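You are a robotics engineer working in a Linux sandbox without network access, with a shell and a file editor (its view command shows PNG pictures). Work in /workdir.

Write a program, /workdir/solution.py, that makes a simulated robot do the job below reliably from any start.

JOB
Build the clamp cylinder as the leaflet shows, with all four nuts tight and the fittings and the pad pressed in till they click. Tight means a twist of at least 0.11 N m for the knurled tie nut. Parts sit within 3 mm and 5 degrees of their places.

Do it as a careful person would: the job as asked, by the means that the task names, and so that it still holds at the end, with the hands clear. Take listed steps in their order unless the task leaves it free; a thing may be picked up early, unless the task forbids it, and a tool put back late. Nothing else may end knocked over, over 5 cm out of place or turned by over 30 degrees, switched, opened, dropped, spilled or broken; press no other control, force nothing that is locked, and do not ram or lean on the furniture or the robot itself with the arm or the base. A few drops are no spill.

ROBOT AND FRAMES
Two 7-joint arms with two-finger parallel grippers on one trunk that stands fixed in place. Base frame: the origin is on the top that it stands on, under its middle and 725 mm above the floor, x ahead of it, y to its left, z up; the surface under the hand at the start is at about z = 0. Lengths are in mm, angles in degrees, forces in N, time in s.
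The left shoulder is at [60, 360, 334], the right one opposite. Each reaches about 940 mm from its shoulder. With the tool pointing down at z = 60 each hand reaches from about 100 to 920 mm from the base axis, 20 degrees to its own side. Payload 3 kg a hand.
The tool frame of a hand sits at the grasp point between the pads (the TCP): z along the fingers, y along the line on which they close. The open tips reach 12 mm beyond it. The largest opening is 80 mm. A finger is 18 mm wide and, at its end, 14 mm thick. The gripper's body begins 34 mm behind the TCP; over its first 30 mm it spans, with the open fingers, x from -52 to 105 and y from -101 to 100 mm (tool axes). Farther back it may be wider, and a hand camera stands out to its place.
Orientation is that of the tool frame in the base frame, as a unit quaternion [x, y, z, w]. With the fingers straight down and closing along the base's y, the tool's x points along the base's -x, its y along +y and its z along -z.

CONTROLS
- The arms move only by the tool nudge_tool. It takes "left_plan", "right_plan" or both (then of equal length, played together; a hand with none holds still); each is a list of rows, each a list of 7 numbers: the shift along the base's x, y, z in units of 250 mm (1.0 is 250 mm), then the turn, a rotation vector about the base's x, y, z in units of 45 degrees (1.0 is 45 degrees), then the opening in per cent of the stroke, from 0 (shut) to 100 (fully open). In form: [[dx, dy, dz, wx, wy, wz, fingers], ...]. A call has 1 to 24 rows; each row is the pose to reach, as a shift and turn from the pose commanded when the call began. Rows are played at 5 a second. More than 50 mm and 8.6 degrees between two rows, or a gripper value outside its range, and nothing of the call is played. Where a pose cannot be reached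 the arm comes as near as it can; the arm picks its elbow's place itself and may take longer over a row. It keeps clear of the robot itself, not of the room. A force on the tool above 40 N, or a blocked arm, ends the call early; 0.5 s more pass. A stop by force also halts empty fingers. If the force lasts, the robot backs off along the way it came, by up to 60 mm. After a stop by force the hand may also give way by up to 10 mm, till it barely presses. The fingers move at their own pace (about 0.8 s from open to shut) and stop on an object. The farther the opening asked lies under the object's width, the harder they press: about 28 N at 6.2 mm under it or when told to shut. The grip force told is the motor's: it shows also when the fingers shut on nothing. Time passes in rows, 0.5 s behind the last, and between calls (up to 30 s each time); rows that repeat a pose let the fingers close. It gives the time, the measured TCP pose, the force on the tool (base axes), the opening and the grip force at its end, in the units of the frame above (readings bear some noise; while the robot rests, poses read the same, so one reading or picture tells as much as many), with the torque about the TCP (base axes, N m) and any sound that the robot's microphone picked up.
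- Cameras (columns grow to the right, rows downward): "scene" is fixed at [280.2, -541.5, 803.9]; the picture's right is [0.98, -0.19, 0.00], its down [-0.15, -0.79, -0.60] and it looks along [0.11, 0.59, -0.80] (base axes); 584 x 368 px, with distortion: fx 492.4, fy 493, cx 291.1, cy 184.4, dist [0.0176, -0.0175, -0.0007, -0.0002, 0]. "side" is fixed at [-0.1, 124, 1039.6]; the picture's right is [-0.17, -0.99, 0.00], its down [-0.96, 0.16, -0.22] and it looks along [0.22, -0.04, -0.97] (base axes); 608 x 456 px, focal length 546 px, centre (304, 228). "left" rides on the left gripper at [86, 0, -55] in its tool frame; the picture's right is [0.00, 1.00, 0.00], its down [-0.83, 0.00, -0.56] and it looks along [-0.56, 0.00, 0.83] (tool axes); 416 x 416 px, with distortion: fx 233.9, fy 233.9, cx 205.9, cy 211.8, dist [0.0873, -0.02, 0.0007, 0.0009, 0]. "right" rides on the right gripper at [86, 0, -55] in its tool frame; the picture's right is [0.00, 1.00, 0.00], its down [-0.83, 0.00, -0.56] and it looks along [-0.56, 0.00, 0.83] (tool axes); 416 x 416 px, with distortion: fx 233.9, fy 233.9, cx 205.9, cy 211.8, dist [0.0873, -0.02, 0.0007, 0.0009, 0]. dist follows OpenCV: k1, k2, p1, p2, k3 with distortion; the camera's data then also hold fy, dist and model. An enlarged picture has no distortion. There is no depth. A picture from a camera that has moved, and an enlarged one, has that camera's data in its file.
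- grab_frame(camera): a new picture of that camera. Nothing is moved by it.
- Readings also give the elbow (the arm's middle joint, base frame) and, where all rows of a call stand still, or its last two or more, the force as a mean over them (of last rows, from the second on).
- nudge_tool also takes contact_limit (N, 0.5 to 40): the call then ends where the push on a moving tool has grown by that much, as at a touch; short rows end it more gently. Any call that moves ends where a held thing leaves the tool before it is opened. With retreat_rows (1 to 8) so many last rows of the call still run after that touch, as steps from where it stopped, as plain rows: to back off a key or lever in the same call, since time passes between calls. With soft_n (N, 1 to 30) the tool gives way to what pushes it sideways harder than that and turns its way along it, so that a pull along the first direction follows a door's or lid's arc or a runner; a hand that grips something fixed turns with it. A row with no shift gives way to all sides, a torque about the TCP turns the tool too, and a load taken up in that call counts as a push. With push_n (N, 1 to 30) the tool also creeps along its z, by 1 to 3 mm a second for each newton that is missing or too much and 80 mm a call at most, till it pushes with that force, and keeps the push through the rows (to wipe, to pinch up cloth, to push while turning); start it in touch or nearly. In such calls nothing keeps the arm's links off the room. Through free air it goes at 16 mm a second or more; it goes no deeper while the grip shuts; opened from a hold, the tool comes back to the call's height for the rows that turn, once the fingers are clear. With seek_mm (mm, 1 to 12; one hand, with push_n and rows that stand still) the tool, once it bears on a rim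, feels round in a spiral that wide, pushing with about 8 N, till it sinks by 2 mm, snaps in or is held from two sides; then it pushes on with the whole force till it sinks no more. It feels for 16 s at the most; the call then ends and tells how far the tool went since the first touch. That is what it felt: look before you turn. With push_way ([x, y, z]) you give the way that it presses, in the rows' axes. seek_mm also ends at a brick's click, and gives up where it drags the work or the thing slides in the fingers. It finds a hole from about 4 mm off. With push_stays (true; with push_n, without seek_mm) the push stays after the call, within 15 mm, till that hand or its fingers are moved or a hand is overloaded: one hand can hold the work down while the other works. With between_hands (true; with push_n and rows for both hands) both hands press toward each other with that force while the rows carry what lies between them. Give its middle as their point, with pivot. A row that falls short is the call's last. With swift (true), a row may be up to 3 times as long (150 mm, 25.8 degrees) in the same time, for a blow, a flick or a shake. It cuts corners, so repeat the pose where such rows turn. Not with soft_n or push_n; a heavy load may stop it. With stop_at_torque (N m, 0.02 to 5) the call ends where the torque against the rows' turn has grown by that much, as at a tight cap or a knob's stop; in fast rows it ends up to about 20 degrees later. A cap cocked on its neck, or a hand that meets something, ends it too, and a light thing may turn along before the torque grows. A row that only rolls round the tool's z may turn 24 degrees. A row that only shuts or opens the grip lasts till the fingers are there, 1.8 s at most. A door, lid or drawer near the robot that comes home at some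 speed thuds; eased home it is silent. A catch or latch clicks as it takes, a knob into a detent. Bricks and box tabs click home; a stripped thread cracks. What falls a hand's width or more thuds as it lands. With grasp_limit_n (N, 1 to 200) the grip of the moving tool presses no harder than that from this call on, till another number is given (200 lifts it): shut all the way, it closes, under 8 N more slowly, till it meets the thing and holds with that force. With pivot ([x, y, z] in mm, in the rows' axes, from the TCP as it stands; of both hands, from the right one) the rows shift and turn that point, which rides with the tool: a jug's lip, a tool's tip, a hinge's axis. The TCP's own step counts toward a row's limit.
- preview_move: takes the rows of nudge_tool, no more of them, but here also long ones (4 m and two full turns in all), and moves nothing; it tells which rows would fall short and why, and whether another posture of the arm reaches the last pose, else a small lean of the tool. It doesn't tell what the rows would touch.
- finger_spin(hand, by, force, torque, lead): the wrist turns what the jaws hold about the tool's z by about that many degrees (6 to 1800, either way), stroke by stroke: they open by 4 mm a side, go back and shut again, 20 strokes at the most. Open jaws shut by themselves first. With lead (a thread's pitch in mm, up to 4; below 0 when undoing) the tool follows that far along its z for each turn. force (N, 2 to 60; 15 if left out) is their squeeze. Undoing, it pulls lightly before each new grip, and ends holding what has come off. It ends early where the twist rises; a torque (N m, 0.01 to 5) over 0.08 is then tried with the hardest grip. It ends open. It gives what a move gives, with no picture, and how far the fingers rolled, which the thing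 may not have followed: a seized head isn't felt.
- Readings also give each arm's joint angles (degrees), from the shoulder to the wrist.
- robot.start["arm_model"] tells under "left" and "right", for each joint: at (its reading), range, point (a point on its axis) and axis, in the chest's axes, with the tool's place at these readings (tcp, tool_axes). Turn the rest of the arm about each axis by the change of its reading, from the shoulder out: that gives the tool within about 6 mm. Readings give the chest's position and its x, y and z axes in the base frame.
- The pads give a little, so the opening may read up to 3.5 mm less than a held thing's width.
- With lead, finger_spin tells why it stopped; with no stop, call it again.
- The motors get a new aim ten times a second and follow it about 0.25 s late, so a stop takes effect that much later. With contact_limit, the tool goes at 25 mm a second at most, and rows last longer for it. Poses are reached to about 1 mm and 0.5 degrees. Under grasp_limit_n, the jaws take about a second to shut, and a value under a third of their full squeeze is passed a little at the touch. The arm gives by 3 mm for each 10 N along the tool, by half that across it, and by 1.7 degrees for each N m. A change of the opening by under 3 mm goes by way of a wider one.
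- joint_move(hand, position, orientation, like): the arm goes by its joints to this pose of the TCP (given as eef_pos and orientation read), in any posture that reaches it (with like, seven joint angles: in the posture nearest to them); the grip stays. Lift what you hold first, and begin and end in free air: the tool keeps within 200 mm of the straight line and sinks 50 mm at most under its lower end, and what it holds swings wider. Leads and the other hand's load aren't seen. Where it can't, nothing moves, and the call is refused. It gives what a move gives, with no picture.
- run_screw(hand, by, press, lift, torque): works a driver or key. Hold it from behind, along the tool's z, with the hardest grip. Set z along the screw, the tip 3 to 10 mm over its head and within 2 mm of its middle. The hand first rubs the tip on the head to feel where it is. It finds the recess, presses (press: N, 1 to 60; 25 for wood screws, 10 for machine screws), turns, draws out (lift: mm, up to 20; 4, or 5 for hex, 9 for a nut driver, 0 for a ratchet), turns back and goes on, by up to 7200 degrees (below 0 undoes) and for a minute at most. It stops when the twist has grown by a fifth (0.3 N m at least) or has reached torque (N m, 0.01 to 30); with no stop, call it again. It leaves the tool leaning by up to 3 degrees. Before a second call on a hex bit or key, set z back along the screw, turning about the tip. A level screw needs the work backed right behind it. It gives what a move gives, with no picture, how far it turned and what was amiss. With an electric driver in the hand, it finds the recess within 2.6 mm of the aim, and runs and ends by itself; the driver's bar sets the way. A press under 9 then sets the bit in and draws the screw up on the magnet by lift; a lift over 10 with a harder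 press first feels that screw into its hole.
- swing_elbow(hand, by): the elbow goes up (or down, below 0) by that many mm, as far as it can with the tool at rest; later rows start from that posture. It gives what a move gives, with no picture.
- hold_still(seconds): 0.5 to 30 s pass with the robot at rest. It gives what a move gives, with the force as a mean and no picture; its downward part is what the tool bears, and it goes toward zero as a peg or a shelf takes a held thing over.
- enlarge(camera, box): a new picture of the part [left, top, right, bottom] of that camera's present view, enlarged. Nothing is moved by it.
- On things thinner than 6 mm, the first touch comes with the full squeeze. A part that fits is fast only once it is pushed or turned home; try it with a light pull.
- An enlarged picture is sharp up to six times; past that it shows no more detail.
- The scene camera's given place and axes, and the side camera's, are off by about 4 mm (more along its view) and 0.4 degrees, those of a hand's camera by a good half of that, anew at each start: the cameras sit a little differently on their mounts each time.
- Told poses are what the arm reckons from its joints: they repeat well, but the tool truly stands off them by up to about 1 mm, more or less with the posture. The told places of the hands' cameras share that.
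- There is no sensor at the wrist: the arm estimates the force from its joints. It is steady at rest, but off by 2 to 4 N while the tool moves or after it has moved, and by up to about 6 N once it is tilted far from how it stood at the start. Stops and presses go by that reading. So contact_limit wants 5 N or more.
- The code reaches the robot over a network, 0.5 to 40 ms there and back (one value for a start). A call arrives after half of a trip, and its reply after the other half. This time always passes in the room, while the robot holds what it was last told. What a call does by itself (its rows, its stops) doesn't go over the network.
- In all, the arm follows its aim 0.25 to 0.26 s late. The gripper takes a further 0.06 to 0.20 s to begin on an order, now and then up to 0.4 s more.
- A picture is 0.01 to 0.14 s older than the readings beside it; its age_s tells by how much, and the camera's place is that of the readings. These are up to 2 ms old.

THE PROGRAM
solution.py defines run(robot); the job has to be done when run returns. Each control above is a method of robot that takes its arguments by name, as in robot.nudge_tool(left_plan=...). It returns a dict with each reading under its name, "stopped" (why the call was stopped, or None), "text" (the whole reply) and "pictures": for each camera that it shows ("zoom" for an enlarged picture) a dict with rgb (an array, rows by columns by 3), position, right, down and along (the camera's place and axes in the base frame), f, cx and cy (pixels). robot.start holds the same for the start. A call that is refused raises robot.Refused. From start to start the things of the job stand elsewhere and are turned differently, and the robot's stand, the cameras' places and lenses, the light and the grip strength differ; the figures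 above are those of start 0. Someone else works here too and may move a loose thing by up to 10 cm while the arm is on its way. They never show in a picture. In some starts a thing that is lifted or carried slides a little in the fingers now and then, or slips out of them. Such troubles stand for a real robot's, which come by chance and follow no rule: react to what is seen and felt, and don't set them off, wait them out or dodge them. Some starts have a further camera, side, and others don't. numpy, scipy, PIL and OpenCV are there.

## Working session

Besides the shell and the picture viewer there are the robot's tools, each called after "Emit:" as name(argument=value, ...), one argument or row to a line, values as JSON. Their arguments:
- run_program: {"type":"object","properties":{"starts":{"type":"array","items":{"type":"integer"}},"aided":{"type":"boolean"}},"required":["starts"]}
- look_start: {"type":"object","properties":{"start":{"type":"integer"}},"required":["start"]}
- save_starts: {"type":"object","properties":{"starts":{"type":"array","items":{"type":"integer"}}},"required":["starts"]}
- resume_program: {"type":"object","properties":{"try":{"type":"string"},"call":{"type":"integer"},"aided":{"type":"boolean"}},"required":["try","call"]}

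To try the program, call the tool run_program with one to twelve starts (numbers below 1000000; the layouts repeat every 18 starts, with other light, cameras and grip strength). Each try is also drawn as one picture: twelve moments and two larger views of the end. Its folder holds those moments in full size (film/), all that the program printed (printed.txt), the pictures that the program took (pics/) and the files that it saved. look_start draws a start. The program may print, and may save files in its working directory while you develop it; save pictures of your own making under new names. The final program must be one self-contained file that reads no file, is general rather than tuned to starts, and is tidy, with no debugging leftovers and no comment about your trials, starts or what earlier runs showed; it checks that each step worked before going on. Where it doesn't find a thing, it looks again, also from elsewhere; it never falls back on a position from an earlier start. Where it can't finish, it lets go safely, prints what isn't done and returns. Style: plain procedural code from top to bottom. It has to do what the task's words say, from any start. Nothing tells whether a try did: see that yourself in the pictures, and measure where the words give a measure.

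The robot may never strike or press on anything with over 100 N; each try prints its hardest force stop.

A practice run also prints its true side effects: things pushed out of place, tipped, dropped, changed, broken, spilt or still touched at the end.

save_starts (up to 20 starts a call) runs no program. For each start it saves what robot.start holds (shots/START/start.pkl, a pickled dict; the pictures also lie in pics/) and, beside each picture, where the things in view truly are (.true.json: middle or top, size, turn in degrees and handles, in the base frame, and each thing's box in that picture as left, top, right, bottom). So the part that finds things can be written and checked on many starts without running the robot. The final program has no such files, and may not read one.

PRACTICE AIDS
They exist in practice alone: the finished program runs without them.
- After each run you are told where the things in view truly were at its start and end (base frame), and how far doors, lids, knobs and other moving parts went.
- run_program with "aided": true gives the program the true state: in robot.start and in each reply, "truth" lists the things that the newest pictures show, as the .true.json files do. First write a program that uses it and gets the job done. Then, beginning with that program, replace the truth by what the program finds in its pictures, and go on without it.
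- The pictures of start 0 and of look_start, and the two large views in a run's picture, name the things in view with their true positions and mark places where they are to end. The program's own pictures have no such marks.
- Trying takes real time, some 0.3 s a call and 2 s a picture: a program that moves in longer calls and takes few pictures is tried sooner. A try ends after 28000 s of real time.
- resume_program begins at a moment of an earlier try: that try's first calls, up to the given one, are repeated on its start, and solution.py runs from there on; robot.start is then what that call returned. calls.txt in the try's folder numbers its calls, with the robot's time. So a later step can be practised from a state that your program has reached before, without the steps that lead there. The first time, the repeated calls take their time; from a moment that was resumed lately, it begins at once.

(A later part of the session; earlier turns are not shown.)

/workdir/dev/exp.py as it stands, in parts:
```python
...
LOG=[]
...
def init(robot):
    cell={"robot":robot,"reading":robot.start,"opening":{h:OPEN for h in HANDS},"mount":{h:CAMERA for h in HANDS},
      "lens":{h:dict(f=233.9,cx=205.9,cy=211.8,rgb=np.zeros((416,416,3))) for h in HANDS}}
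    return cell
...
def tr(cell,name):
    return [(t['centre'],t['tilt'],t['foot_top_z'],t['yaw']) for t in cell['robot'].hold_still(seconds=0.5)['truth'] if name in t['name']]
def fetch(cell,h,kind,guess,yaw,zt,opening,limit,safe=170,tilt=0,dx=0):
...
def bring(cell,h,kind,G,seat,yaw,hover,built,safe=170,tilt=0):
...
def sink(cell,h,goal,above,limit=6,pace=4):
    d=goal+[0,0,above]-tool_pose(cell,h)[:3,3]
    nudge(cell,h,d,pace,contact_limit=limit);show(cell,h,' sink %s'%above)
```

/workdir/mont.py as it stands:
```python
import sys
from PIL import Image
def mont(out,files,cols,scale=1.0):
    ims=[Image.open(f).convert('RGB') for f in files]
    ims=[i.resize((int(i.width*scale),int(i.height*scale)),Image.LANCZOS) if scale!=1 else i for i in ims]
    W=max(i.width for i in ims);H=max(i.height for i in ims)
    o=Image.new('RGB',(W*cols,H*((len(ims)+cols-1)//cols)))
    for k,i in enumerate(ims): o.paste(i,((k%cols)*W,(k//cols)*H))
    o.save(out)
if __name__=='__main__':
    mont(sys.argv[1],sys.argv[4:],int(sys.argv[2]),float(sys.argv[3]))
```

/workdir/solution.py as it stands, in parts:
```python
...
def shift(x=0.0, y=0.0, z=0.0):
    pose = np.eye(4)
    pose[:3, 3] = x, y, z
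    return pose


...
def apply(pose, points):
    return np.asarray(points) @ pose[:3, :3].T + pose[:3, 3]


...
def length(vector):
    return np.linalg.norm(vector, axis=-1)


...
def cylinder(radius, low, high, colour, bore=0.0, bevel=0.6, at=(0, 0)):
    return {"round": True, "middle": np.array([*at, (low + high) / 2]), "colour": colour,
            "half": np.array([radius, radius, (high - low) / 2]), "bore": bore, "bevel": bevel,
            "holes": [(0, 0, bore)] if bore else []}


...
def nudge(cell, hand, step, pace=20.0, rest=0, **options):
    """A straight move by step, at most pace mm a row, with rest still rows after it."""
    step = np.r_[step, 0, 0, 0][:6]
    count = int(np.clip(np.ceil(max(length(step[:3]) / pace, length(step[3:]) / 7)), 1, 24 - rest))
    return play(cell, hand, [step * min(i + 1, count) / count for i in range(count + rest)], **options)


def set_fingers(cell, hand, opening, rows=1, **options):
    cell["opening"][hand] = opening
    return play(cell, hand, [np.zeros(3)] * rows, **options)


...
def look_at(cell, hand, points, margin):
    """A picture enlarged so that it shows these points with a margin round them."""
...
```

```bash
cd /workdir && cat src/30_vision.py dev/exp.py && sed -n '/^def run/,$p' solution.py
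```

```text
# ---------------------------------------------------------------- pictures

def camera_pose(picture):
    pose = shift(*picture["position"])
    axes = np.array([picture["right"], picture["down"], picture["along"]]).T
    pose[:3, :3] = Rotation.from_matrix(axes).as_matrix()
    return pose


def as_view(cell, hand, picture):
    tool = camera_pose(picture) @ inverse(CAMERA)
    return {"rgb": picture["rgb"].astype(np.float32), "f": picture["f"], "tool": tool,
            "centre": np.array([picture["cx"], picture["cy"]]) - 0.5,
            "camera": tool @ cell["mount"][hand], "fingers": (finger_shape(width(cell, hand)), tool)}


def take_view(cell, hand, box):
    reply = cell["robot"].enlarge(camera=hand, box=[int(round(v)) for v in box])
    return as_view(cell, hand, reply["pictures"]["zoom"])


def whole_view(cell, hand, tool):
    """The hand camera's geometry at a tool pose, without a picture."""
    lens = cell["lens"][hand]
    return {"camera": tool @ cell["mount"][hand], "f": lens["f"], "rgb": lens["rgb"],
            "centre": np.array([lens["cx"], lens["cy"]])}


def look_at(cell, hand, points, margin):
    """A picture enlarged so that it shows these points with a margin round them."""
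    whole = whole_view(cell, hand, tool_pose(cell, hand))
    size = np.array(whole["rgb"].shape[1::-1])
    around = np.reshape(points, (-1, 1, 3)) + margin * np.vstack([np.eye(3), -np.eye(3)])
    pixels = np.clip(project(whole, around.reshape(-1, 3)), 0, size)
    half = np.clip(np.ptp(pixels, axis=0).max() / 2, size.min() / 12, size.min() / 2)
    middle = np.clip((pixels.min(axis=0) + pixels.max(axis=0)) / 2, half, size - half)
    return take_view(cell, hand, [*middle - half, *middle + half])


def eye_of(view):
    return view["camera"][:3, 3]


def project(view, points):
    local = (points - eye_of(view)) @ view["camera"][:3, :3]
    return view["centre"] + view["f"] * local[..., :2] / np.maximum(local[..., 2:], 1.0)


def on_level(view, pixels, height):
    """Where the rays through pixels meet a level plane."""
    flat = (np.asarray(pixels) - view["centre"]) / view["f"]
    rays = flat @ view["camera"][:3, :2].T + view["camera"][:3, 2]
    return eye_of(view) + rays * (height - eye_of(view)[2]) / np.minimum(rays[..., 2:], -0.05)


def pixels_per_mm(view, point):
    return view["f"] / max((point - eye_of(view)) @ view["camera"][:3, 2], 20.0)


def in_frame(view, pixels, margin=2):
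    return ((pixels > margin) & (pixels < np.array(view["rgb"].shape[1::-1]) - 1 - margin)).all(axis=-1)


def sample(image, pixels):
    """Image values at a two-dimensional array of pixel places."""
    return cv2.remap(image, pixels.astype(np.float32), None, cv2.INTER_LINEAR, borderMode=cv2.BORDER_REPLICATE)


def blurred(view, blur):
    key = "blurred", round(blur, 1)
    if key not in view:
        view[key] = cv2.GaussianBlur(view["rgb"], (0, 0), key[1])
    return view[key]


# ---------------------------------------------------------------- fitting outlines

ON_TABLE = (20, 20, 0, 0, 0, 20)


def edge_pixels(view, edges):
    """Where edge samples lie in the picture, and the direction across each."""
    pixels = project(view, edges[:, :3])
    along = project(view, edges[:, :3] + 0.01 * edges[:, 3:]) - pixels
    return pixels, along[:, ::-1] * [1, -1] / (length(along)[:, None] + 1e-12)


def edge_strength(view, pixels, across, blur):
    """From 0 to 1: how clearly an edge of the expected direction runs through each pixel."""
    image = blurred(view, blur)

    def change(way):
        return length(sample(image, pixels + blur * way) - sample(image, pixels - blur * way))

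    excess = np.maximum(change(across) - 2 * change(across[..., ::-1] * [1, -1]) - 1.0, 0)
    return excess / (excess + 6.0) * in_frame(view, pixels)


def slide_to_edges(view, edges, reach, axes=np.eye(3)[:2]):
    """The shift along two axes, within reach, that lays the edges best on those of the picture."""
    edges = edges[::max(1, len(edges) // 160)]
    scale = pixels_per_mm(view, edges[:, :3].mean(axis=0))
    across = edge_pixels(view, edges)[1]
    pitch = max(reach / 14, 1 / scale)
    ticks = np.arange(-np.ceil(reach / pitch), np.ceil(reach / pitch) + 1) * pitch
    shifts = np.array(list(itertools.product(ticks, ticks))) @ axes
    pixels = project(view, edges[:, :3] + shifts[:, None])
    return shifts[edge_strength(view, pixels, across, max(1.0, 0.7 * pitch * scale)).mean(axis=1).argmax()]


def nearest_edges(view, edges, window):
    """For each edge sample: pixels across to the clearest edge nearby, and a weight."""
    pixels, across = edge_pixels(view, edges)
    ticks = np.arange(-window - 1, window + 1.01, 0.25)
    profile = sample(blurred(view, 1.0), pixels[:, None] + ticks[:, None] * across[:, None])
    slope, ticks = length(profile[:, 8:] - profile[:, :-8]), ticks[4:-4]
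    best = (slope * np.exp(-0.5 * (ticks / window) ** 2)).argmax(axis=1)
    near = np.clip(best[:, None] + np.arange(-6, 7), 0, len(ticks) - 1)
    peak = np.take_along_axis(slope, near, axis=1)
    top = peak.max(axis=1)
    mass = np.maximum(peak - 0.7 * top[:, None], 1e-9)
    usable = in_frame(view, pixels) & (best > 0) & (best < len(ticks) - 1)
    return (mass * ticks[near]).sum(axis=1) / mass.sum(axis=1), usable * np.clip((top - 4) / 25, 0, 1)


def settle_on_edges(seen, pose, freedom, windows=(6, 4, 3, 2, 2)):
    """Moves a pose till its edges lie on those of the pictures.

    seen holds pairs of a view and edge samples that ride with the pose; freedom tells how far
    the pose may be off along and about the base axes.
    """
    freedom = np.diag(freedom) if np.ndim(freedom) == 1 else freedom
    origin, total = pose[:3, 3], np.zeros(6)
    for window in windows:
        normal, pull = np.eye(6), -total
        step = freedom @ total
        spin = turn(*step[3:])[:3, :3]
        for view, edges in seen:
            if len(edges) == 0:
                continue
            arms = (edges[:, :3] - origin) @ spin.T
            edges = np.hstack([origin + step[:3] + arms, edges[:, 3:] @ spin.T])
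            miss, weight = nearest_edges(view, edges, window)
            pixels, across = edge_pixels(view, edges)
            motions = list(np.eye(3)) + [np.radians(np.cross(axis, arms)) for axis in np.eye(3)]
            slopes = np.array([((project(view, edges[:, :3] + 0.01 * motion) - pixels) * across).sum(axis=1)
                               for motion in motions]).T @ freedom * 100
            weight = 0.3 * weight / (1 + (2 * miss / window) ** 2) ** 2
            normal, pull = normal + (slopes.T * weight) @ slopes, pull + slopes.T @ (weight * miss)
        total = total + np.linalg.solve(normal, pull)
    return displaced(pose, freedom @ total)


def support(view, edges):
    """From 0 to 1: how well the picture bears these edges out."""
    if len(edges) < 8:
        return 0.0
    pixels, across = edge_pixels(view, edges)
    blur = max(1.0, 0.2 * pixels_per_mm(view, edges[0, :3]))
    strength = edge_strength(view, pixels[None], across, blur)
    return float(strength.sum() / max(in_frame(view, pixels).sum(), 0.6 * len(edges)))


def fit_shape(view, shape, pose, reach, freedom=ON_TABLE, covers=(), axes=np.eye(3)[:2]):
    """The pose near a guess at which a shape fits the picture, and the support for it."""
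    edges = outline(shape, pose, eye_of(view), covers)
    if len(edges) < 8:
        return pose, 0.0
    if reach:
        pose = shift(*slide_to_edges(view, edges, reach, axes)) @ pose
        edges = outline(shape, pose, eye_of(view), covers)
    wide = np.clip(0.8 * pixels_per_mm(view, pose[:3, 3]), 3, 8)
    for windows in ((wide, wide, wide, 0.7 * wide), (0.7 * wide, 0.6 * wide, 0.5 * wide, 0.5 * wide)):
        pose = settle_on_edges([(view, edges)], pose, freedom, windows)
        edges = outline(shape, pose, eye_of(view), covers)
    return pose, support(view, edges)


def pad_edges(side, opening):
    """The clearest edges of one finger's pad, in the tool frame."""
    ends = [((9, 0, 10.55), (9, 7.5, 10.55)), ((9, 9.5, 9), (9, 9.45, -4)), ((9, 14.37, 8), (9, 14.37, -3)),
            ((-9, 0.5, -4.45), (-9, 7.5, -4.45)), ((8, 8.6, -4.45), (-8, 8.6, -4.45))]
    return np.vstack([line(*[(x, side * (opening / 2 + y), z) for x, y, z in pair], 0.6) for pair in ends])


def calibrate_camera(cell, hand):
    """Finds how the camera sits on the hand from where it sees the open fingers."""
    pads = [pad_edges(side, width(cell, hand)) for side in (-1, 1)]
    views = [dict(look_at(cell, hand, apply(tool_pose(cell, hand), edges[:, :3]), 9), camera=CAMERA)
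             for edges in pads]
    slides = [slide_to_edges(view, edges, 8, CAMERA[:3, :2].T) for view, edges in zip(views, pads)]
    depth = apply(inverse(CAMERA), pads[0][:, :3].mean(axis=0))[2]
    apart = 2 * pads[1][:, 1].mean()
    first = np.mean(slides, axis=0)
    ray = np.vstack(pads)[:, :3].mean(axis=0) + first - CAMERA[:3, 3]
    first += ray * (apart / (apart + slides[1][1] - slides[0][1]) - 1)
    seen = [(view, edges + np.r_[first, 0, 0, 0]) for view, edges in zip(views, pads)]
    seeming = settle_on_edges(seen, shift(*first), (3, 3, 3, 0.2, 0, 0.2), (8, 8, 6, 4, 3, 3))
    cell["mount"][hand] = inverse(seeming) @ CAMERA
    return min(support(dict(view, camera=cell["mount"][hand]), edges) for view, edges in zip(views, pads))


import pickle,time
LOG=[]
_take=take_view
def take_view(cell,hand,box):
    v=_take(cell,hand,box); LOG.append(dict(v,rgb=v['rgb'].astype(np.uint8),hand=hand)); return v
np.set_printoptions(precision=2,suppress=True,linewidth=200)
def init(robot):
    cell={"robot":robot,"reading":robot.start,"opening":{h:OPEN for h in HANDS},"mount":{h:CAMERA for h in HANDS},
      "lens":{h:dict(f=233.9,cx=205.9,cy=211.8,rgb=np.zeros((416,416,3))) for h in HANDS}}
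    return cell
def show(cell,h,tag=''):
    r=cell['reading']
    extra={k:v for k,v in r.items() if not k.startswith(('left','right','chest')) and k not in('text','truth','pictures','t','arm_model') and v is not None}
    print(tag,r['t'],r[h+'_eef_pos'],'F',r[h+'_contact_force'],'M',r[h+'_moment'],'w',r[h+'_width'],r[h+'_grip_force'],extra or '')
def go(cell,h,T,pace=45):
    for k in range(4):
        s=step_between(tool_pose(cell,h),T);n=max(length(s[:3])/pace,length(s[3:])/7)
        r=nudge(cell,h,s*min(1,23.9/max(n,1e-6)),pace)
        if r['stopped']: print('STOP',r['stopped'])
        if n<23.9 or r['stopped']: return
def over(cell,h,T,z):
    p=tool_pose(cell,h)
    if p[2,3]<z-2: nudge(cell,h,[0,0,z-p[2,3]],30)
    go(cell,h,shift(z=max(0,z-T[2,3]))@T)
def tr(cell,name):
    return [(t['centre'],t['tilt'],t['foot_top_z'],t['yaw']) for t in cell['robot'].hold_still(seconds=0.5)['truth'] if name in t['name']]
def fetch(cell,h,kind,guess,yaw,zt,opening,limit,safe=170,tilt=0,dx=0):
    shape=SHAPES[kind];top=max(s['middle'][2]+s['half'][2] for s in shape);R=max(s['half'][0] for s in shape)
    grip=lambda P:shift(*apply(P,[dx,0,zt]))@pointing_down(yaw+(heading(P) if kind=='head' else 0),tilt)
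    cell['opening'][h]=OPEN
    over(cell,h,grip(guess),safe);go(cell,h,shift(z=top-zt+35)@grip(guess))
    v=look_at(cell,h,apply(guess,[[0,0,0],[0,0,top]]),R+10+25*(kind=='head'));P,s=fit_shape(v,shape,guess,6,covers=[v['fingers']])
    print(kind,'seen',P[:3,3],heading(P),s)
    cell['opening'][h]=opening
    nudge(cell,h,step_between(v['tool'],shift(z=top-zt+16)@grip(P)),rest=1);nudge(cell,h,[0,0,-(top-zt+16)],8);show(cell,h,'down')
    set_fingers(cell,h,0,2,grasp_limit_n=limit);show(cell,h,'shut')
    v=look_at(cell,h,apply(P,[[0,0,0],[0,0,top]]),R+6+25*(kind=='head'));P,s=fit_shape(v,shape,P,3,covers=[v['fingers']])
    G=inverse(v['tool'])@P;print(' grip',G[:3,3],s)
    return G
def inhand(cell,h,kind,G):
    shape=SHAPES[kind];top=max(s['middle'][2]+s['half'][2] for s in shape);R=max(s['half'][0] for s in shape)
    v=look_at(cell,h,apply(tool_pose(cell,h)@G,[[0,0,0],[0,0,top]]),R+6+25*(kind=='head'))
    for fr in ((3,3,3,3,3,3),):
        P,s=fit_shape(v,shape,v['tool']@G,3,fr,covers=[v['fingers']]);print(' inhand',step_between(G,inverse(v['tool'])@P),round(s,2))
def footfit(cell,h,F,covers):
    v=look_at(cell,h,apply(F,[[70,45,0],[-70,45,0],[70,-45,0],[-70,-45,0],[21,21,119],[-21,-21,119],[21,-21,119],[-21,21,119]]),3)
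    F,s=fit_shape(v,SHAPES['foot'],F,4,(20,20,1,0,0,20),covers=[v['fingers']]+[(SHAPES[k],v['tool']@P if held else F@P) for k,P,held in covers]);print(' foot',F[:3,3],round(heading(F),2),round(s,2))
    return F,v
def bring(cell,h,kind,G,seat,yaw,hover,built,safe=170,tilt=0):
    F=cell['F'];T=pointing_down(heading(F)+yaw,tilt);T[:3,3]=apply(F,seat)+[0,0,hover-seat[2]]-T[:3,:3]@G[:3,3]
    over(cell,h,T,safe);go(cell,h,T)
    inhand(cell,h,kind,G)
    F,v=footfit(cell,h,F,[(kind,G,1)]+[(k,P,0) for k,P in built]);cell['F']=F
    d=apply(F,seat)-(v['tool']@G)[:3,3]
    now=tool_pose(cell,h);goal=now[:3,3]+d
    dy=wrapped(heading(F)-heading(v['tool']@G)) if kind=='head' else 0
    nudge(cell,h,[d[0],d[1],-1,0,0,dy],rest=1);print(' goal',goal,dy);show(cell,h,' aligned')
    return goal
def sink(cell,h,goal,above,limit=6,pace=4):
    d=goal+[0,0,above]-tool_pose(cell,h)[:3,3]
    nudge(cell,h,d,pace,contact_limit=limit);show(cell,h,' sink %s'%above)
def run(robot):
    cell=init(robot);h='right'
    try:
        T={}
        for t in robot.start['truth']: T.setdefault(t['name'],[]).append(shift(*t['centre'][:2],t['foot_top_z'][0])@turn(z=t['yaw']))
        go(cell,'left',shift(420,300,340)@pointing_down(0));go(cell,'left',shift(300,650,340)@pointing_down(50))
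        go(cell,h,shift(400,-200,300)@pointing_down(0))
        for k in HANDS: print(calibrate_camera(cell,k),step_between(CAMERA,cell['mount'][k]))
        cell['F']=T['cylinder foot'][0];built=[]
        G=fetch(cell,h,'gasket',T['barrel gasket'][0],150,12.4,60,3)
        g=bring(cell,h,'gasket',G,[0,0,30],0,125,built);sink(cell,h,g,46)
        set_fingers(cell,h,60);print(tr(cell,'barrel gasket'));built.append(('gasket',shift(z=30)))
        G=fetch(cell,h,'barrel',T['cylinder barrel'][0],10,58,62,200)
        g=bring(cell,h,'barrel',G,[0,0,34],-90,125,built,200);sink(cell,h,g,10);sink(cell,h,g,-3,pace=1.5)
        set_fingers(cell,h,60);print(tr(cell,'barrel'));built.append(('barrel',shift(z=34)))
        G=fetch(cell,h,'piston',T['piston'][0],130,93,40,200)
        g=bring(cell,h,'piston',G,[0,0,40],0,125,built,225);sink(cell,h,g,58);sink(cell,h,g,38,pace=1.5);sink(cell,h,g,-3,10)
        set_fingers(cell,h,30);print(tr(cell,'piston'));built.append(('piston',shift(z=40)))
        G=fetch(cell,h,'buffer ring',T['buffer ring'][0],100,13.5,44,10)
        g=bring(cell,h,'buffer ring',G,[0,0,55],0,148,built,175);sink(cell,h,g,78,pace=1.5);sink(cell,h,g,41)
        set_fingers(cell,h,40);nudge(cell,h,[0,0,80]);look_at(cell,h,apply(cell['F'],[0,0,92]),50);print(tr(cell,'buffer'))
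        G=fetch(cell,h,'head',T['cylinder head'][0]@shift(-16.5),180,18,76,200,dx=4)
        g=bring(cell,h,'head',G,[0,0,94],0,148,built,175);sink(cell,h,g,28);sink(cell,h,g,18,pace=1.5);sink(cell,h,g,-5,pace=2)
        set_fingers(cell,h,70);nudge(cell,h,[0,0,60]);look_at(cell,h,apply(cell['F'],[0,0,112]),50);print(tr(cell,'cylinder head'));built.append(('head',shift(z=94)))
        G=fetch(cell,h,'bush',T['rod bush'][0],130,25.5,40,200)
        g=bring(cell,h,'bush',G,[0,0,102],0,148,built,175);sink(cell,h,g,32,pace=1.5);sink(cell,h,g,-8,pace=2)
        set_fingers(cell,h,36);nudge(cell,h,[0,0,60]);look_at(cell,h,apply(cell['F'],[0,0,112]),50);print(tr(cell,'bush'));built.append(('bush',shift(z=102)))
        G=fetch(cell,h,'nut',min(T['knurled tie nut'],key=lambda P:P[1,3]+P[0,3]*-.1),100,15,28,200)
        g=bring(cell,h,'nut',G,[21,21,114],-135,143,built,175);sink(cell,h,g,7)
    finally:
        pickle.dump(LOG,open('log.pkl','wb'));pickle.dump((cell['mount'],cell['F'],T,built,G,g),open('/workdir/dev/state.pkl','wb'))
    print(' '*3000)
```

```bash
cd /workdir && cat runs/007_start13/calls.txt | cut -c1-140 | head -120; cat runs/007_start13/printed.txt | cut -c1-220 | head -80; cat lay.py
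```

```text
1 1.9 s nudge_tool
2 4.4 s nudge_tool
3 5.7 s nudge_tool
4 5.7 s enlarge
5 5.7 s enlarge
6 5.8 s enlarge
7 5.8 s enlarge
8 10.7 s nudge_tool
9 11.8 s nudge_tool
10 11.8 s enlarge
11 12.8 s nudge_tool
12 13.5 s nudge_tool
13 15.2 s nudge_tool
14 15.2 s enlarge
15 16.8 s nudge_tool
16 18.2 s nudge_tool
17 18.9 s nudge_tool
18 18.9 s enlarge
19 19.0 s enlarge
20 19.9 s nudge_tool
21 22.9 s nudge_tool
22 23.8 s nudge_tool
23 24.8 s hold_still
24 25.9 s nudge_tool
25 31.0 s nudge_tool
26 31.9 s nudge_tool
27 31.9 s enlarge
28 32.9 s nudge_tool
29 34.0 s nudge_tool
30 35.3 s nudge_tool
31 35.3 s enlarge
32 36.8 s nudge_tool
33 39.4 s nudge_tool
34 40.1 s nudge_tool
35 40.1 s enlarge
36 40.1 s enlarge
37 41.1 s nudge_tool
38 45.8 s nudge_tool
39 48.1 s nudge_tool
40 49.0 s nudge_tool
41 50.0 s hold_still
42 51.1 s nudge_tool
43 53.2 s nudge_tool
44 53.9 s nudge_tool
45 53.9 s enlarge
46 54.9 s nudge_tool
47 56.0 s nudge_tool
48 57.3 s nudge_tool
49 57.3 s enlarge
50 58.8 s nudge_tool
51 60.8 s nudge_tool
52 61.5 s nudge_tool
53 61.5 s enlarge
54 61.6 s enlarge
55 62.5 s nudge_tool
56 64.4 s nudge_tool
57 67.5 s nudge_tool
58 70.5 s nudge_tool
59 71.4 s nudge_tool
60 72.4 s hold_still
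61 73.8 s nudge_tool
62 76.3 s nudge_tool
63 77.4 s nudge_tool
64 77.4 s enlarge
65 78.4 s nudge_tool
66 79.3 s nudge_tool
67 81.4 s nudge_tool
68 81.4 s enlarge
69 83.2 s nudge_tool
70 85.7 s nudge_tool
71 86.4 s nudge_tool
72 86.4 s enlarge
73 86.4 s enlarge
74 87.4 s nudge_tool
75 89.9 s nudge_tool
76 92.4 s nudge_tool
77 93.3 s nudge_tool
78 94.6 s nudge_tool
79 94.6 s enlarge
80 95.6 s hold_still
81 98.3 s nudge_tool
82 99.4 s nudge_tool
83 99.4 s enlarge
84 100.4 s nudge_tool
85 101.5 s nudge_tool
86 103.3 s nudge_tool
87 103.3 s enlarge
88 105.0 s nudge_tool
89 107.6 s nudge_tool
90 108.3 s nudge_tool
91 108.3 s enlarge
92 108.3 s enlarge
93 113.7 s nudge_tool
94 115.0 s nudge_tool
95 116.1 s nudge_tool
96 117.1 s nudge_tool
97 118.0 s nudge_tool
98 119.1 s nudge_tool
99 119.1 s enlarge
100 120.1 s hold_still
101 124.9 s nudge_tool
102 127.2 s nudge_tool
103 127.2 s enlarge
104 128.2 s nudge_tool
105 129.1 s nudge_tool
106 130.4 s nudge_tool
107 130.4 s enlarge
108 131.9 s nudge_tool
109 133.6 s nudge_tool
110 134.3 s nudge_tool
111 134.3 s enlarge
112 134.4 s enlarge
113 135.5 s nudge_tool
114 137.8 s nudge_tool
115 138.9 s nudge_tool
116 139.8 s nudge_tool
117 140.9 s nudge_tool
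118 140.9 s enlarge
119 141.9 s hold_still
120 144.4 s nudge_tool
0.9033652218905363 [ 0.52 -1.    0.2   0.1  -0.    0.15]
0.8768518621271307 [ 0.79  0.17 -2.88 -0.14  0.   -0.01]
gasket seen [142.67  50.56  12.  ] -81.19993991843094 0.6562212430513822
down 13.5 [143.7, 50.0, 23.6] F [0.5, 0.6, -0.5] M [-0.03, -0.14, 0.14] w 59.9 0.0 
shut 15.2 [143.6, 49.9, 23.5] F [0.6, 0.6, -1.8] M [-0.06, -0.13, 0.08] w 48.3 4.6 
 grip [ 0.48 -0.12 11.7 ] 0.640371044476827
 inhand [-0.58  0.3   0.53 -0.61 -0.28 -0.06] 0.7
 foot [269.99 -78.1    0.19] 165.72 0.7
 goal [270.07 -78.22  41.87] 0
 aligned 19.9 [270.6, -77.3, 135.5] F [-0.4, 1.1, -1.8] M [-0.14, -0.22, 0.14] w 48.3 4.2 
 sink 46 22.9 [269.9, -78.3, 88.3] F [1.0, 2.0, -0.9] M [-0.15, -0.02, 0.11] w 48.3 5.0 
[([271.0, -78.0, 32.0], 0, [30.0, 34.0], -65.0)]
barrel seen [429.49 -60.43   0.  ] 86.26362747560587 0.699867057800293
down 34.0 [430.4, -59.3, 57.7] F [0.9, -0.4, 1.4] M [0.25, 0.04, 0.17] w 62.1 0.0 
shut 35.3 [429.9, -59.6, 57.8] F [0.5, -0.1, -2.1] M [0.19, 0.02, 0.11] w 44.8 30.9 
 grip [ 0.57 -0.1  57.82] 0.6548766414676093
 inhand [-0.55 -0.01  0.77 -0.21 -0.34 -0.2 ] 0.72
 foot [269.73 -78.12  -0.38] 165.76 0.79
 goal [270.25 -77.85  91.39] 0
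 aligned 41.1 [270.6, -77.2, 181.6] F [0.8, -0.3, -1.2] M [0.03, -0.11, 0.0] w 44.8 30.8 
 sink 10 45.8 [269.9, -77.9, 101.3] F [0.1, 0.6, -1.6] M [0.15, -0.15, 0.15] w 44.8 30.7 
 sink -3 48.1 [270.2, -78.0, 91.8] F [1.0, -1.0, 0.9] M [0.21, 0.14, 0.03] w 44.8 30.8 {'stopped': "stopped in row 9 (right hand): the force on the tool changed by as much as was asked; the commanded pose now lies on the
[([271.0, -78.0, 32.0], 0, [30.0, 34.0], -65.0), ([270.0, -78.0, 64.0], 0, [34.0, 94.0], 155.0)]
piston seen [197.74 207.18   0.  ] -157.49105104796783 0.6491478172508446
down 56.0 [198.3, 207.1, 93.5] F [0.8, 1.2, 0.5] M [-0.28, -0.07, 0.2] w 39.7 0.1 
shut 57.3 [198.4, 207.1, 93.6] F [2.2, 0.8, 1.0] M [-0.23, 0.02, 0.18] w 11.6 30.7 
 grip [ 0.09  0.09 93.61] 0.6367810977402554
 inhand [ 0.47 -0.03 -1.71  0.11 -1.5  -0.06] 0.69
 foot [270.28 -78.53   0.15] 165.77 0.79
 goal [270.99 -78.82 134.02] 0
 aligned 62.5 [270.8, -78.9, 217.6] F [-0.4, 1.1, -1.3] M [0.06, -0.13, 0.22] w 11.6 31.5 
 sink 58 64.4 [271.6, -78.6, 191.5] F [1.0, 0.9, -3.8] M [0.0, -0.17, 0.14] w 11.6 31.2 
 sink 38 67.5 [271.2, -78.8, 172.0] F [1.5, 0.4, -2.0] M [0.08, 0.06, 0.09] w 11.6 31.1 
 sink -3 70.5 [270.6, -79.2, 133.7] F [-0.4, -0.3, -1.3] M [0.15, -0.25, 0.12] w 11.6 30.9 {'stopped': "stopped in row 11 (right hand): the force on the tool changed by as much as was asked; the commanded pose now lies o
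[([269.0, -79.0, 90.0], 0, [40.0, 140.0], -125.0)]
buffer ring seen [279.7   85.07   0.  ] 5.648956358564457 0.690086634018842
down 79.3 [280.3, 85.3, 12.9] F [-0.3, 0.3, -0.2] M [-0.02, -0.24, 0.07] w 43.7 0.1 
shut 81.4 [280.3, 85.2, 12.7] F [-0.8, -1.2, 0.9] M [0.15, -0.26, 0.05] w 27.5 9.7 
 grip [ 2.32 -0.08 12.54] 0.6310261936052471
 inhand [-1.29 -0.02  0.71 -0.55 -1.3  -0.  ] 0.55
 foot [270.23 -78.67  -0.26] 165.72 0.76
 goal [268.79 -78.29  67.21] 0
 aligned 87.4 [268.6, -78.5, 159.7] F [-0.1, 0.7, -0.1] M [0.07, -0.06, 0.09] w 27.5 9.3 
 sink 78 89.9 [269.4, -77.9, 145.4] F [-0.4, -0.7, -0.1] M [0.36, -0.15, -0.03] w 27.5 9.5 
 sink 41 92.4 [268.7, -78.3, 108.0] F [0.2, 0.3, 0.6] M [0.05, -0.14, 0.19] w 27.5 9.2 
[([270.0, -79.0, 61.0], 0, [56.0, 66.0], 74.0)]
head seen [ 571.22 -206.55    0.  ] -80.94418838601435 0.7241981715372164
down 101.5 [572.4, -211.5, 18.3] F [1.2, -0.2, -0.3] M [0.02, -0.01, 0.1] w 75.6 0.1 
shut 103.3 [572.4, -211.5, 18.3] F [0.2, -1.3, 0.1] M [0.14, -0.1, 0.1] w 57.8 31.1 
 grip [-4.65 -0.21 18.33] 0.7593143063762128
 inhand [-0.1   0.02 -0.04 -0.04 -0.04 -0.09] 0.75
 foot [269.62 -78.3    0.01] 165.7 0.72
 goal [274.81 -80.08 112.17] -179.7018143418129
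 aligned 113.7 [274.8, -79.9, 164.7] F [0.7, 1.0, -2.9] M [-0.03, -0.02, -0.05] w 57.8 30.8 
 sink 28 115.0 [275.1, -79.6, 158.5] F [1.3, 0.8, -2.6] M [0.05, 0.03, 0.02] w 57.8 31.0 {'stopped': "stopped in row 4 (right hand): the force on the tool changed by as much as was asked; the commanded pose now lies on t
 sink 18 116.1 [275.1, -79.7, 158.5] F [-0.6, 1.9, -2.3] M [-0.08, -0.2, -0.09] w 57.8 31.4 {'stopped': "stopped in row 3 (right hand): the force on the tool changed by as much as was asked; the commanded pose now lies o
 sink -5 117.1 [275.1, -79.7, 158.5] F [1.2, 1.4, -1.3] M [-0.03, -0.08, -0.03] w 57.8 31.2 {'stopped': "stopped in row 2 (right hand): the force on the tool changed by as much as was asked; the commanded pose now lies o
[([278.0, -81.0, 151.0], 59, [107.0, 196.0], 166.0)]
bush seen [ 340.98 -274.64    0.  ] -6.07002703669242 0.7359714084201389
down 129.1 [341.6, -275.0, 25.6] F [-0.4, -0.4, -1.3] M [0.1, -0.19, 0.11] w 40.0 0.0 
shut 130.4 [341.6, -275.0, 25.5] F [0.5, 0.2, -0.9] M [0.07, -0.08, 0.03] w 23.8 31.4 
 grip [ 0.18 -0.02 25.31] 0.5987548033396403
 inhand [ 0.83 -0.03  0.2  -0.04  0.21  0.  ] 0.37
 foot [268.73 -77.78   0.08] 165.88 0.61
 goal [269.37 -78.15 127.27] 0
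 aligned 135.5 [269.5, -78.3, 172.6] F [1.0, 1.8, -0.8] M [-0.28, -0.06, 0.07] w 23.2 31.4 
 sink 32 137.8 [269.0, -77.8, 159.1] F [1.0, 0.0, 0.1] M [0.18, 0.02, 0.14] w 23.2 31.6 
 sink -8 138.9 [269.3, -77.9, 158.2] F [0.9, 0.7, -1.7] M [0.04, 0.0, 0.05] w 23.2 30.6 {'stopped': "stopped in row 3 (right hand): the force on the tool changed by as much as was asked; the commanded pose now lies on th
[([272.0, -79.0, 77.0], 0, [66.0, 88.0], 23.0)]
nut seen [ 391.35 -196.71    0.  ] -0.23007123661348874 0.6883220076560974
down 148.1 [400.9, -195.7, 31.9] F [-2.4, 0.6, -0.7] M [0.02, -0.33, -0.02] w 34.0 0.0 {'stopped': 'stopped in row 2 (right hand): the force on the tool passed its limit at 50 N (the readings are from after the stop); th
shut 149.2 [401.4, -195.9, 31.7] F [0.4, 0.2, 0.8] M [0.16, -0.14, -0.07] w 0.0 23.1 {'stops so far': '1, the hardest at 50 N'}
 grip [ 0.16 11.19 30.99] 0.5815506819840316
 inhand [ 2.14 -1.18 -0.44  0.37 -1.11  0.12] 0.18
 foot [269.34 -77.72  -0.34] 165.57 0.71
 goal [ 249.6  -102.55  144.89] 0
 aligned 154.9 [249.7, -101.8, 173.4] F [1.0, 1.0, 0.1] M [0.07, -0.17, -0.03] w 0.0 23.4 {'stops so far': '1, the hardest at 50 N'}
 sink 7 156.7 [249.8, -103.2, 151.2] F [0.6, 0.3, 0.3] M [0.09, -0.02, 0.12] w 0.0 22.9 {'stops so far': '1, the hardest at 50 N'}
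                                                                                                                                                                                                                            
import json,glob,pickle
import numpy as np
def truth(i):
    T={}
    for f in glob.glob(f'/workdir/shots/{i}/pics/*.true.json'):
        for t in json.load(open(f))['things']:
            T[(t['name'],tuple(t['centre']))]=t
    return list(T.values())
if __name__=='__main__':
    from collections import defaultdict
    D=defaultdict(list)
    for i in range(18):
        for t in truth(i): D[t['name']].append((i,t))
    for n,l in D.items():
        c=np.array([t['centre'] for i,t in l]); s=np.array([t['size'] for i,t in l])
        print(n,len(l),c.min(0),c.max(0),s.min(0),s.max(0),set(t['tilt'] for i,t in l))
    for n in ('cylinder foot','cylinder leaflet','barrel gasket','cylinder head','fitting block'):
        print(n,[(i,*[int(v) for v in t['centre'][:2]],int(t['yaw'])) for i,t in D[n]])
    for i in range(18):
        d=pickle.load(open(f'shots/{i}/start.pkl','rb'))
        p=d['pictures']
        print(i,d['left_eef_pos'],d['right_eef_pos'],d['chest position'],d['arm_model']['left']['point'][0],p['left']['f'],p['left']['cx'],p['left']['rgb'].shape,p['left']['position']-d['left_eef_pos'],p['left']['along'],p['scene']['position'])
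```

View /workdir/start0/pics/000_scene.png

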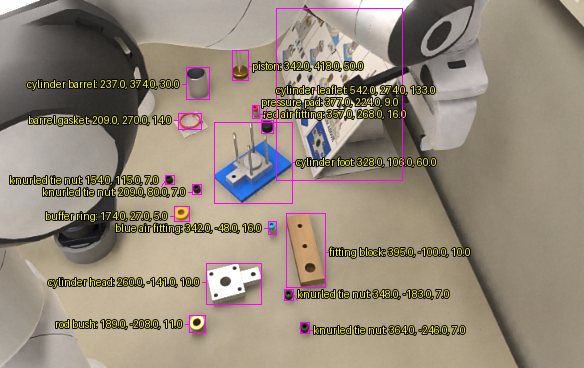

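```bash
cd /workdir && cp dev/state.pkl dev/state007.pkl && python3 -c "
import pickle,numpy as np
m,F,T,b,G,g=pickle.load(open('dev/state007.pkl','rb'))
for k,v in T.items(): print(k,[ (np.round(p[:3,3]),round(np.degrees(np.arctan2(p[1,0],p[0,0])))) for p in v])
"
cat > dev/e8.py <<'EOF'
ROD=[cylinder(5.8,115,140,"metal",bevel=1.2)]
def run(robot):
    cell=init(robot);h='right'
    cell['mount'],cell['F'],T,built,G,g=pickle.load(open('/workdir/dev/state007.pkl','rb'))
    built=built[:3];cell['opening'][h]=40
    try:
        G=fetch(cell,h,'head',T['cylinder head'][0]@shift(-16.5),180,18,76,200,dx=4)
        g=bring(cell,h,'head',G,[0,0,94],180,148,built,175);sink(cell,h,g,28);sink(cell,h,g,18,pace=1.5);sink(cell,h,g,-5,pace=2)
        set_fingers(cell,h,70);nudge(cell,h,[0,0,60]);look_at(cell,h,apply(cell['F'],[0,0,112]),50);print(tr(cell,'cylinder head'),tr(cell,'piston'));built.append(('head',shift(z=94)))
        G=fetch(cell,h,'bush',T['rod bush'][0],130,25.5,40,200)
        g=bring(cell,h,'bush',G,[0,0,102],0,148,built,175);sink(cell,h,g,32,pace=1.5);sink(cell,h,g,-8,pace=2)
        set_fingers(cell,h,36);nudge(cell,h,[0,0,60]);look_at(cell,h,apply(cell['F'],[0,0,112]),50);print(tr(cell,'bush'));built.append(('bush',shift(z=102)))
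        B=T['fitting block'][0]
        G=fetch(cell,h,'nut',max(T['knurled tie nut'],key=lambda P:length(P[:3,3]-B[:3,3])-1000*(P[1,3]>200)),100,15,28,200)
        g=bring(cell,h,'nut',G,[21,21,114],-135,143,built,175);sink(cell,h,g,7)
    finally:
        pickle.dump(LOG,open('log.pkl','wb'));pickle.dump((cell['mount'],cell['F'],T,built,G,g),open('/workdir/dev/state.pkl','wb'))
    print(' '*3000)
EOF
cat src/[123]*.py dev/exp.py dev/e8.py > solution.py
```

```text
cylinder foot [(array([270., -78.,   0.]), 166)]
barrel gasket [(array([143.,  50.,  12.]), -81)]
cylinder barrel [(array([430., -60.,   0.]), 90)]
piston [(array([197., 208.,   0.]), -160)]
buffer ring [(array([280.,  85.,   0.]), 8)]
cylinder head [(array([ 573., -223.,    0.]), -81)]
rod bush [(array([ 341., -274.,    0.]), -24)]
knurled tie nut [(array([ 393., -127.,    0.]), 95), (array([ 438., -126.,    0.]), 123), (array([ 275., -193.,    0.]), 180), (array([ 391., -197.,    0.]), 8)]
red air fitting [(array([ 366., -411.,    0.]), 124)]
blue air fitting [(array([447.,  -3.,   0.]), 3)]
pressure pad [(array([285., 207.,   0.]), 108)]
cylinder leaflet [(array([629., 150.,   0.]), -90)]
fitting block [(array([ 445., -250.,    0.]), -90)]
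```

Emit:
resume_program(
  try="007_start13",
  call=80,
  aided=true,
)

```text
start 13: the program ran to its end; ended at 161 s after 54 calls; force stops 0; side effects: none; picture: runs/008_start13/film.png
truly, at the start (base frame, mm): cylinder foot middle [270.0, -78.0, 60.0], turned 166.0 degrees; barrel gasket middle [143.0, 50.0, 14.0], turned -81.0 degrees; cylinder barrel middle [430.0, -60.0, 30.0], turned 90.0 degrees; piston middle [197.0, 208.0, 50.0], turned -160.0 degrees; buffer ring middle [280.0, 85.0, 5.0], turned 8.0 degrees; cylinder head middle [573.0, -223.0, 10.0], turned -81.0 degrees; rod bush middle [341.0, -274.0, 11.0], turned -24.0 degrees; knurled tie nut middle [393.0, -127.0, 7.0], turned 95.0 degrees; knurled tie nut middle [438.0, -126.0, 7.0], turned 123.0 degrees; knurled tie nut middle [275.0, -193.0, 7.0], turned 180.0 degrees; knurled tie nut middle [391.0, -197.0, 7.0], turned 8.0 degrees; red air fitting middle [366.0, -411.0, 16.0], turned 124.0 degrees; blue air fitting middle [447.0, -3.0, 16.0], turned 3.0 degrees; pressure pad middle [285.0, 207.0, 9.0], turned 108.0 degrees; cylinder leaflet middle [629.0, 150.0, 133.0], turned -90.0 degrees; fitting block middle [445.0, -250.0, 10.0], turned -90.0 degrees
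truly, at the end (base frame, mm): cylinder foot middle [270.0, -78.0, 60.0], turned 166.0 degrees; barrel gasket middle [271.0, -78.0, 32.0], turned -65.0 degrees; cylinder barrel middle [270.0, -78.0, 64.0], turned 155.0 degrees; piston middle [269.0, -79.0, 90.0], turned -125.0 degrees; buffer ring middle [270.0, -79.0, 61.0], turned 74.0 degrees; cylinder head middle [254.0, -74.0, 102.0], turned 166.0 degrees; rod bush middle [341.0, -274.0, 11.0], turned -24.0 degrees; knurled tie nut middle [393.0, -127.0, 7.0], turned 95.0 degrees; knurled tie nut middle [438.0, -126.0, 7.0], turned 123.0 degrees; knurled tie nut middle [275.0, -193.0, 7.0], turned 180.0 degrees; knurled tie nut middle [391.0, -197.0, 7.0], turned 8.0 degrees; red air fitting middle [366.0, -411.0, 16.0], turned 124.0 degrees; blue air fitting middle [447.0, -3.0, 16.0], turned 3.0 degrees; pressure pad middle [285.0, 207.0, 9.0], turned 108.0 degrees; gasket rest middle [143.0, 50.0, 6.0], turned -81.0 degrees; fitting block middle [445.0, -250.0, 10.0], turned -90.0 degrees
```

```bash
cd /workdir && cut -c1-260 runs/008_start13/printed.txt; ls runs/008_start13/pics | head -40; tail -3 runs/008_start13/calls.txt; python3 mont.py /tmp/m.png 4 0.8 runs/008_start13/pics/*.png
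```

```text
head seen [ 571.22 -206.13    0.  ] -80.97784089580703 0.6767063596549702
down 101.3 [571.5, -210.9, 17.3] F [1.0, -0.2, 0.1] M [0.06, -0.04, 0.0] w 75.6 0.0 
shut 102.7 [571.4, -210.9, 17.3] F [-0.5, -0.3, -0.3] M [0.04, -0.08, -0.04] w 57.8 30.5 
 grip [-3.34 -0.08 17.37] 0.7049800721316561
 inhand [-0.17  0.    0.14 -0.1   0.02 -0.09] 0.7
 foot [270.02 -77.32   0.  ] 165.82 0.68
 goal [266.95 -76.44 111.49] 0.1032582064706844
 aligned 110.1 [267.6, -76.4, 163.9] F [1.5, 0.9, -3.2] M [0.0, 0.11, 0.17] w 57.8 30.8 
 sink 28 112.0 [267.0, -76.6, 139.1] F [1.3, -0.3, -1.8] M [0.21, 0.04, 0.1] w 57.8 31.2 
 sink 18 113.9 [266.1, -76.3, 129.7] F [0.8, -0.7, -1.7] M [0.14, -0.02, 0.04] w 57.8 30.6 
 sink -5 116.7 [267.2, -76.5, 111.3] F [-0.4, 0.5, 0.0] M [0.04, -0.26, -0.04] w 57.8 30.8 {'stopped': "stopped in row 12 (right hand): the force on the tool changed by as much as was asked; the commanded pose now lies on the row's line, as far along as the to
[([254.0, -74.0, 102.0], 6, [87.0, 116.0], 166.0)] [([269.0, -79.0, 90.0], 0, [40.0, 140.0], -125.0)]
bush seen [ 340.9  -274.74    0.  ] -16.37124582905555 0.7489940347192494
down 129.1 [340.6, -274.4, 70.5] F [0.1, 1.1, -0.5] M [-0.19, -0.19, -0.04] w 40.0 0.1 
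shut 130.4 [340.6, -274.4, 70.5] F [0.3, 0.8, -0.9] M [-0.13, -0.15, -0.07] w 0.0 24.3 
 grip [ 1.03 -0.28 70.4 ] 0.739871585315653
 inhand [ 1.47  1.87 -0.84  0.02  0.39  0.  ] 0.09
 foot [269.81 -78.36   0.35] 165.72 0.73
 goal [269.57 -78.46 172.8 ] 0
 aligned 137.2 [269.9, -78.1, 217.0] F [-0.4, -0.1, -0.1] M [0.09, -0.15, -0.11] w 0.0 24.5 
 sink 32 139.5 [268.9, -78.6, 205.0] F [0.6, 0.3, -1.7] M [0.03, -0.02, 0.22] w 0.0 24.1 
 sink -8 144.2 [269.9, -78.7, 164.8] F [0.8, -0.5, 0.8] M [0.19, -0.25, 0.04] w 0.0 24.8 
[([341.0, -274.0, 11.0], 0, [0.0, 22.0], -24.0)]
nut seen [ 274.43 -192.8     0.  ] -179.71118670992857 0.5479061420147235
down 153.4 [274.5, -193.0, 165.4] F [-1.6, -1.0, -0.2] M [0.33, -0.28, 0.02] w 28.1 0.0 
shut 154.5 [274.5, -193.1, 165.4] F [-1.6, -1.0, 0.3] M [0.33, -0.29, 0.0] w 0.0 23.7 
 grip [  1.06   0.11 165.47] 0.6099732609118446
 inhand [-2.65  0.16  1.5  -0.36  1.45 -0.  ] 0.15
 foot [268.73 -77.6   -0.36] 165.46 0.68
 goal [243.72 -92.67 279.43] 0
 aligned 159.5 [243.7, -92.9, 308.3] F [1.3, -0.5, 0.2] M [0.3, -0.08, -0.02] w 0.0 23.6 
 sink 7 161.2 [244.0, -92.3, 286.6] F [-0.8, -0.1, 1.5] M [0.17, -0.36, 0.17] w 0.0 23.4 
                                                                                                                                                                                                                                                                    
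100_zoom.json
100_zoom.png
104_zoom.json
104_zoom.png
109_zoom.json
109_zoom.png
110_zoom.json
110_zoom.png
119_zoom.json
119_zoom.png
125_zoom.json
125_zoom.png
129_zoom.json
129_zoom.png
134_zoom.json
134_zoom.png
135_zoom.json
135_zoom.png
142_zoom.json
142_zoom.png
146_zoom.json
146_zoom.png
151_zoom.json
151_zoom.png
155_zoom.json
155_zoom.png
156_zoom.json
156_zoom.png
132 158.5 s enlarge
133 159.5 s nudge_tool
134 161.2 s nudge_tool
```

View /tmp/m.png

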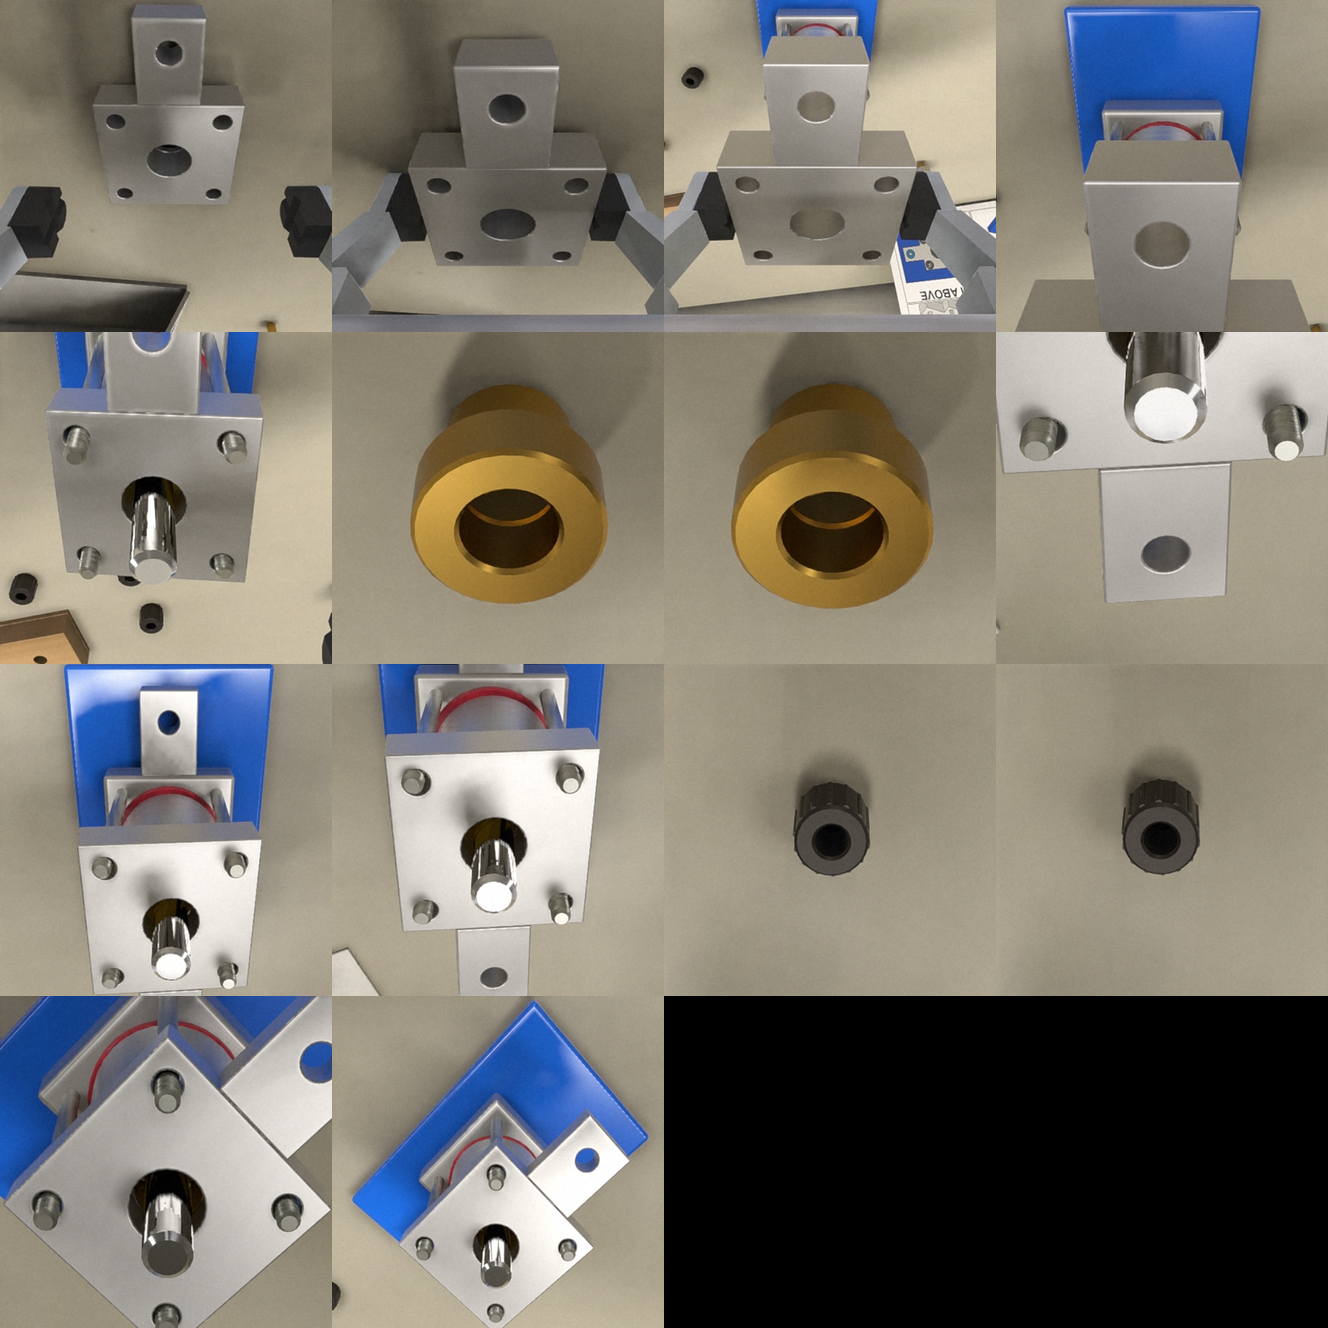

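```bash
cd /workdir && sed -n 90,104p runs/008_start13/calls.txt; ls runs/00[345]*/pics | head -100
```

```text
90 109.0 s nudge_tool
91 109.0 s enlarge
92 109.1 s enlarge
93 110.1 s nudge_tool
94 112.0 s nudge_tool
95 113.9 s nudge_tool
96 116.7 s nudge_tool
97 117.6 s nudge_tool
98 118.8 s nudge_tool
99 118.8 s enlarge
100 119.8 s hold_still
101 120.8 s hold_still
102 125.6 s nudge_tool
103 127.1 s nudge_tool
104 127.1 s enlarge
runs/003_start0/pics:
000_left.json
000_left.png
000_right.json
000_right.png
000_scene.json
000_scene.png
000_side.json
000_side.png
004_zoom.json
004_zoom.png
005_zoom.json
005_zoom.png
007_zoom.json
007_zoom.png
008_zoom.json
008_zoom.png
009_right.json
009_right.png
010_zoom.json
010_zoom.png
012_zoom.json
012_zoom.png
013_zoom.json
013_zoom.png
016_zoom.json
016_zoom.png
023_zoom.json
023_zoom.png
029_zoom.json
029_zoom.png
033_zoom.json
033_zoom.png
038_zoom.json
038_zoom.png
043_zoom.json
043_zoom.png

runs/004_start0/pics:
000_left.json
000_left.png
000_right.json
000_right.png
000_scene.json
000_scene.png
000_side.json
000_side.png
005_zoom.json
005_zoom.png
006_zoom.json
006_zoom.png
010_zoom.json
010_zoom.png
015_zoom.json
015_zoom.png
019_zoom.json
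019_zoom.png
022_zoom.json
022_zoom.png
026_zoom.json
026_zoom.png
029_zoom.json
029_zoom.png
034_zoom.json
034_zoom.png
040_zoom.json
040_zoom.png
046_zoom.json
046_zoom.png
052_zoom.json
052_zoom.png
058_zoom.json
058_zoom.png
059_zoom.json
059_zoom.png
062_zoom.json
062_zoom.png
067_zoom.json
067_zoom.png
071_zoom.json
071_zoom.png
074_zoom.json
074_zoom.png
079_zoom.json
079_zoom.png
084_zoom.json
084_zoom.png
088_zoom.json
088_zoom.png
092_zoom.json
092_zoom.png
095_zoom.json
095_zoom.png
099_zoom.json
099_zoom.png
103_zoom.json
103_zoom.png
109_zoom.json
109_zoom.png
115_zoom.json
```

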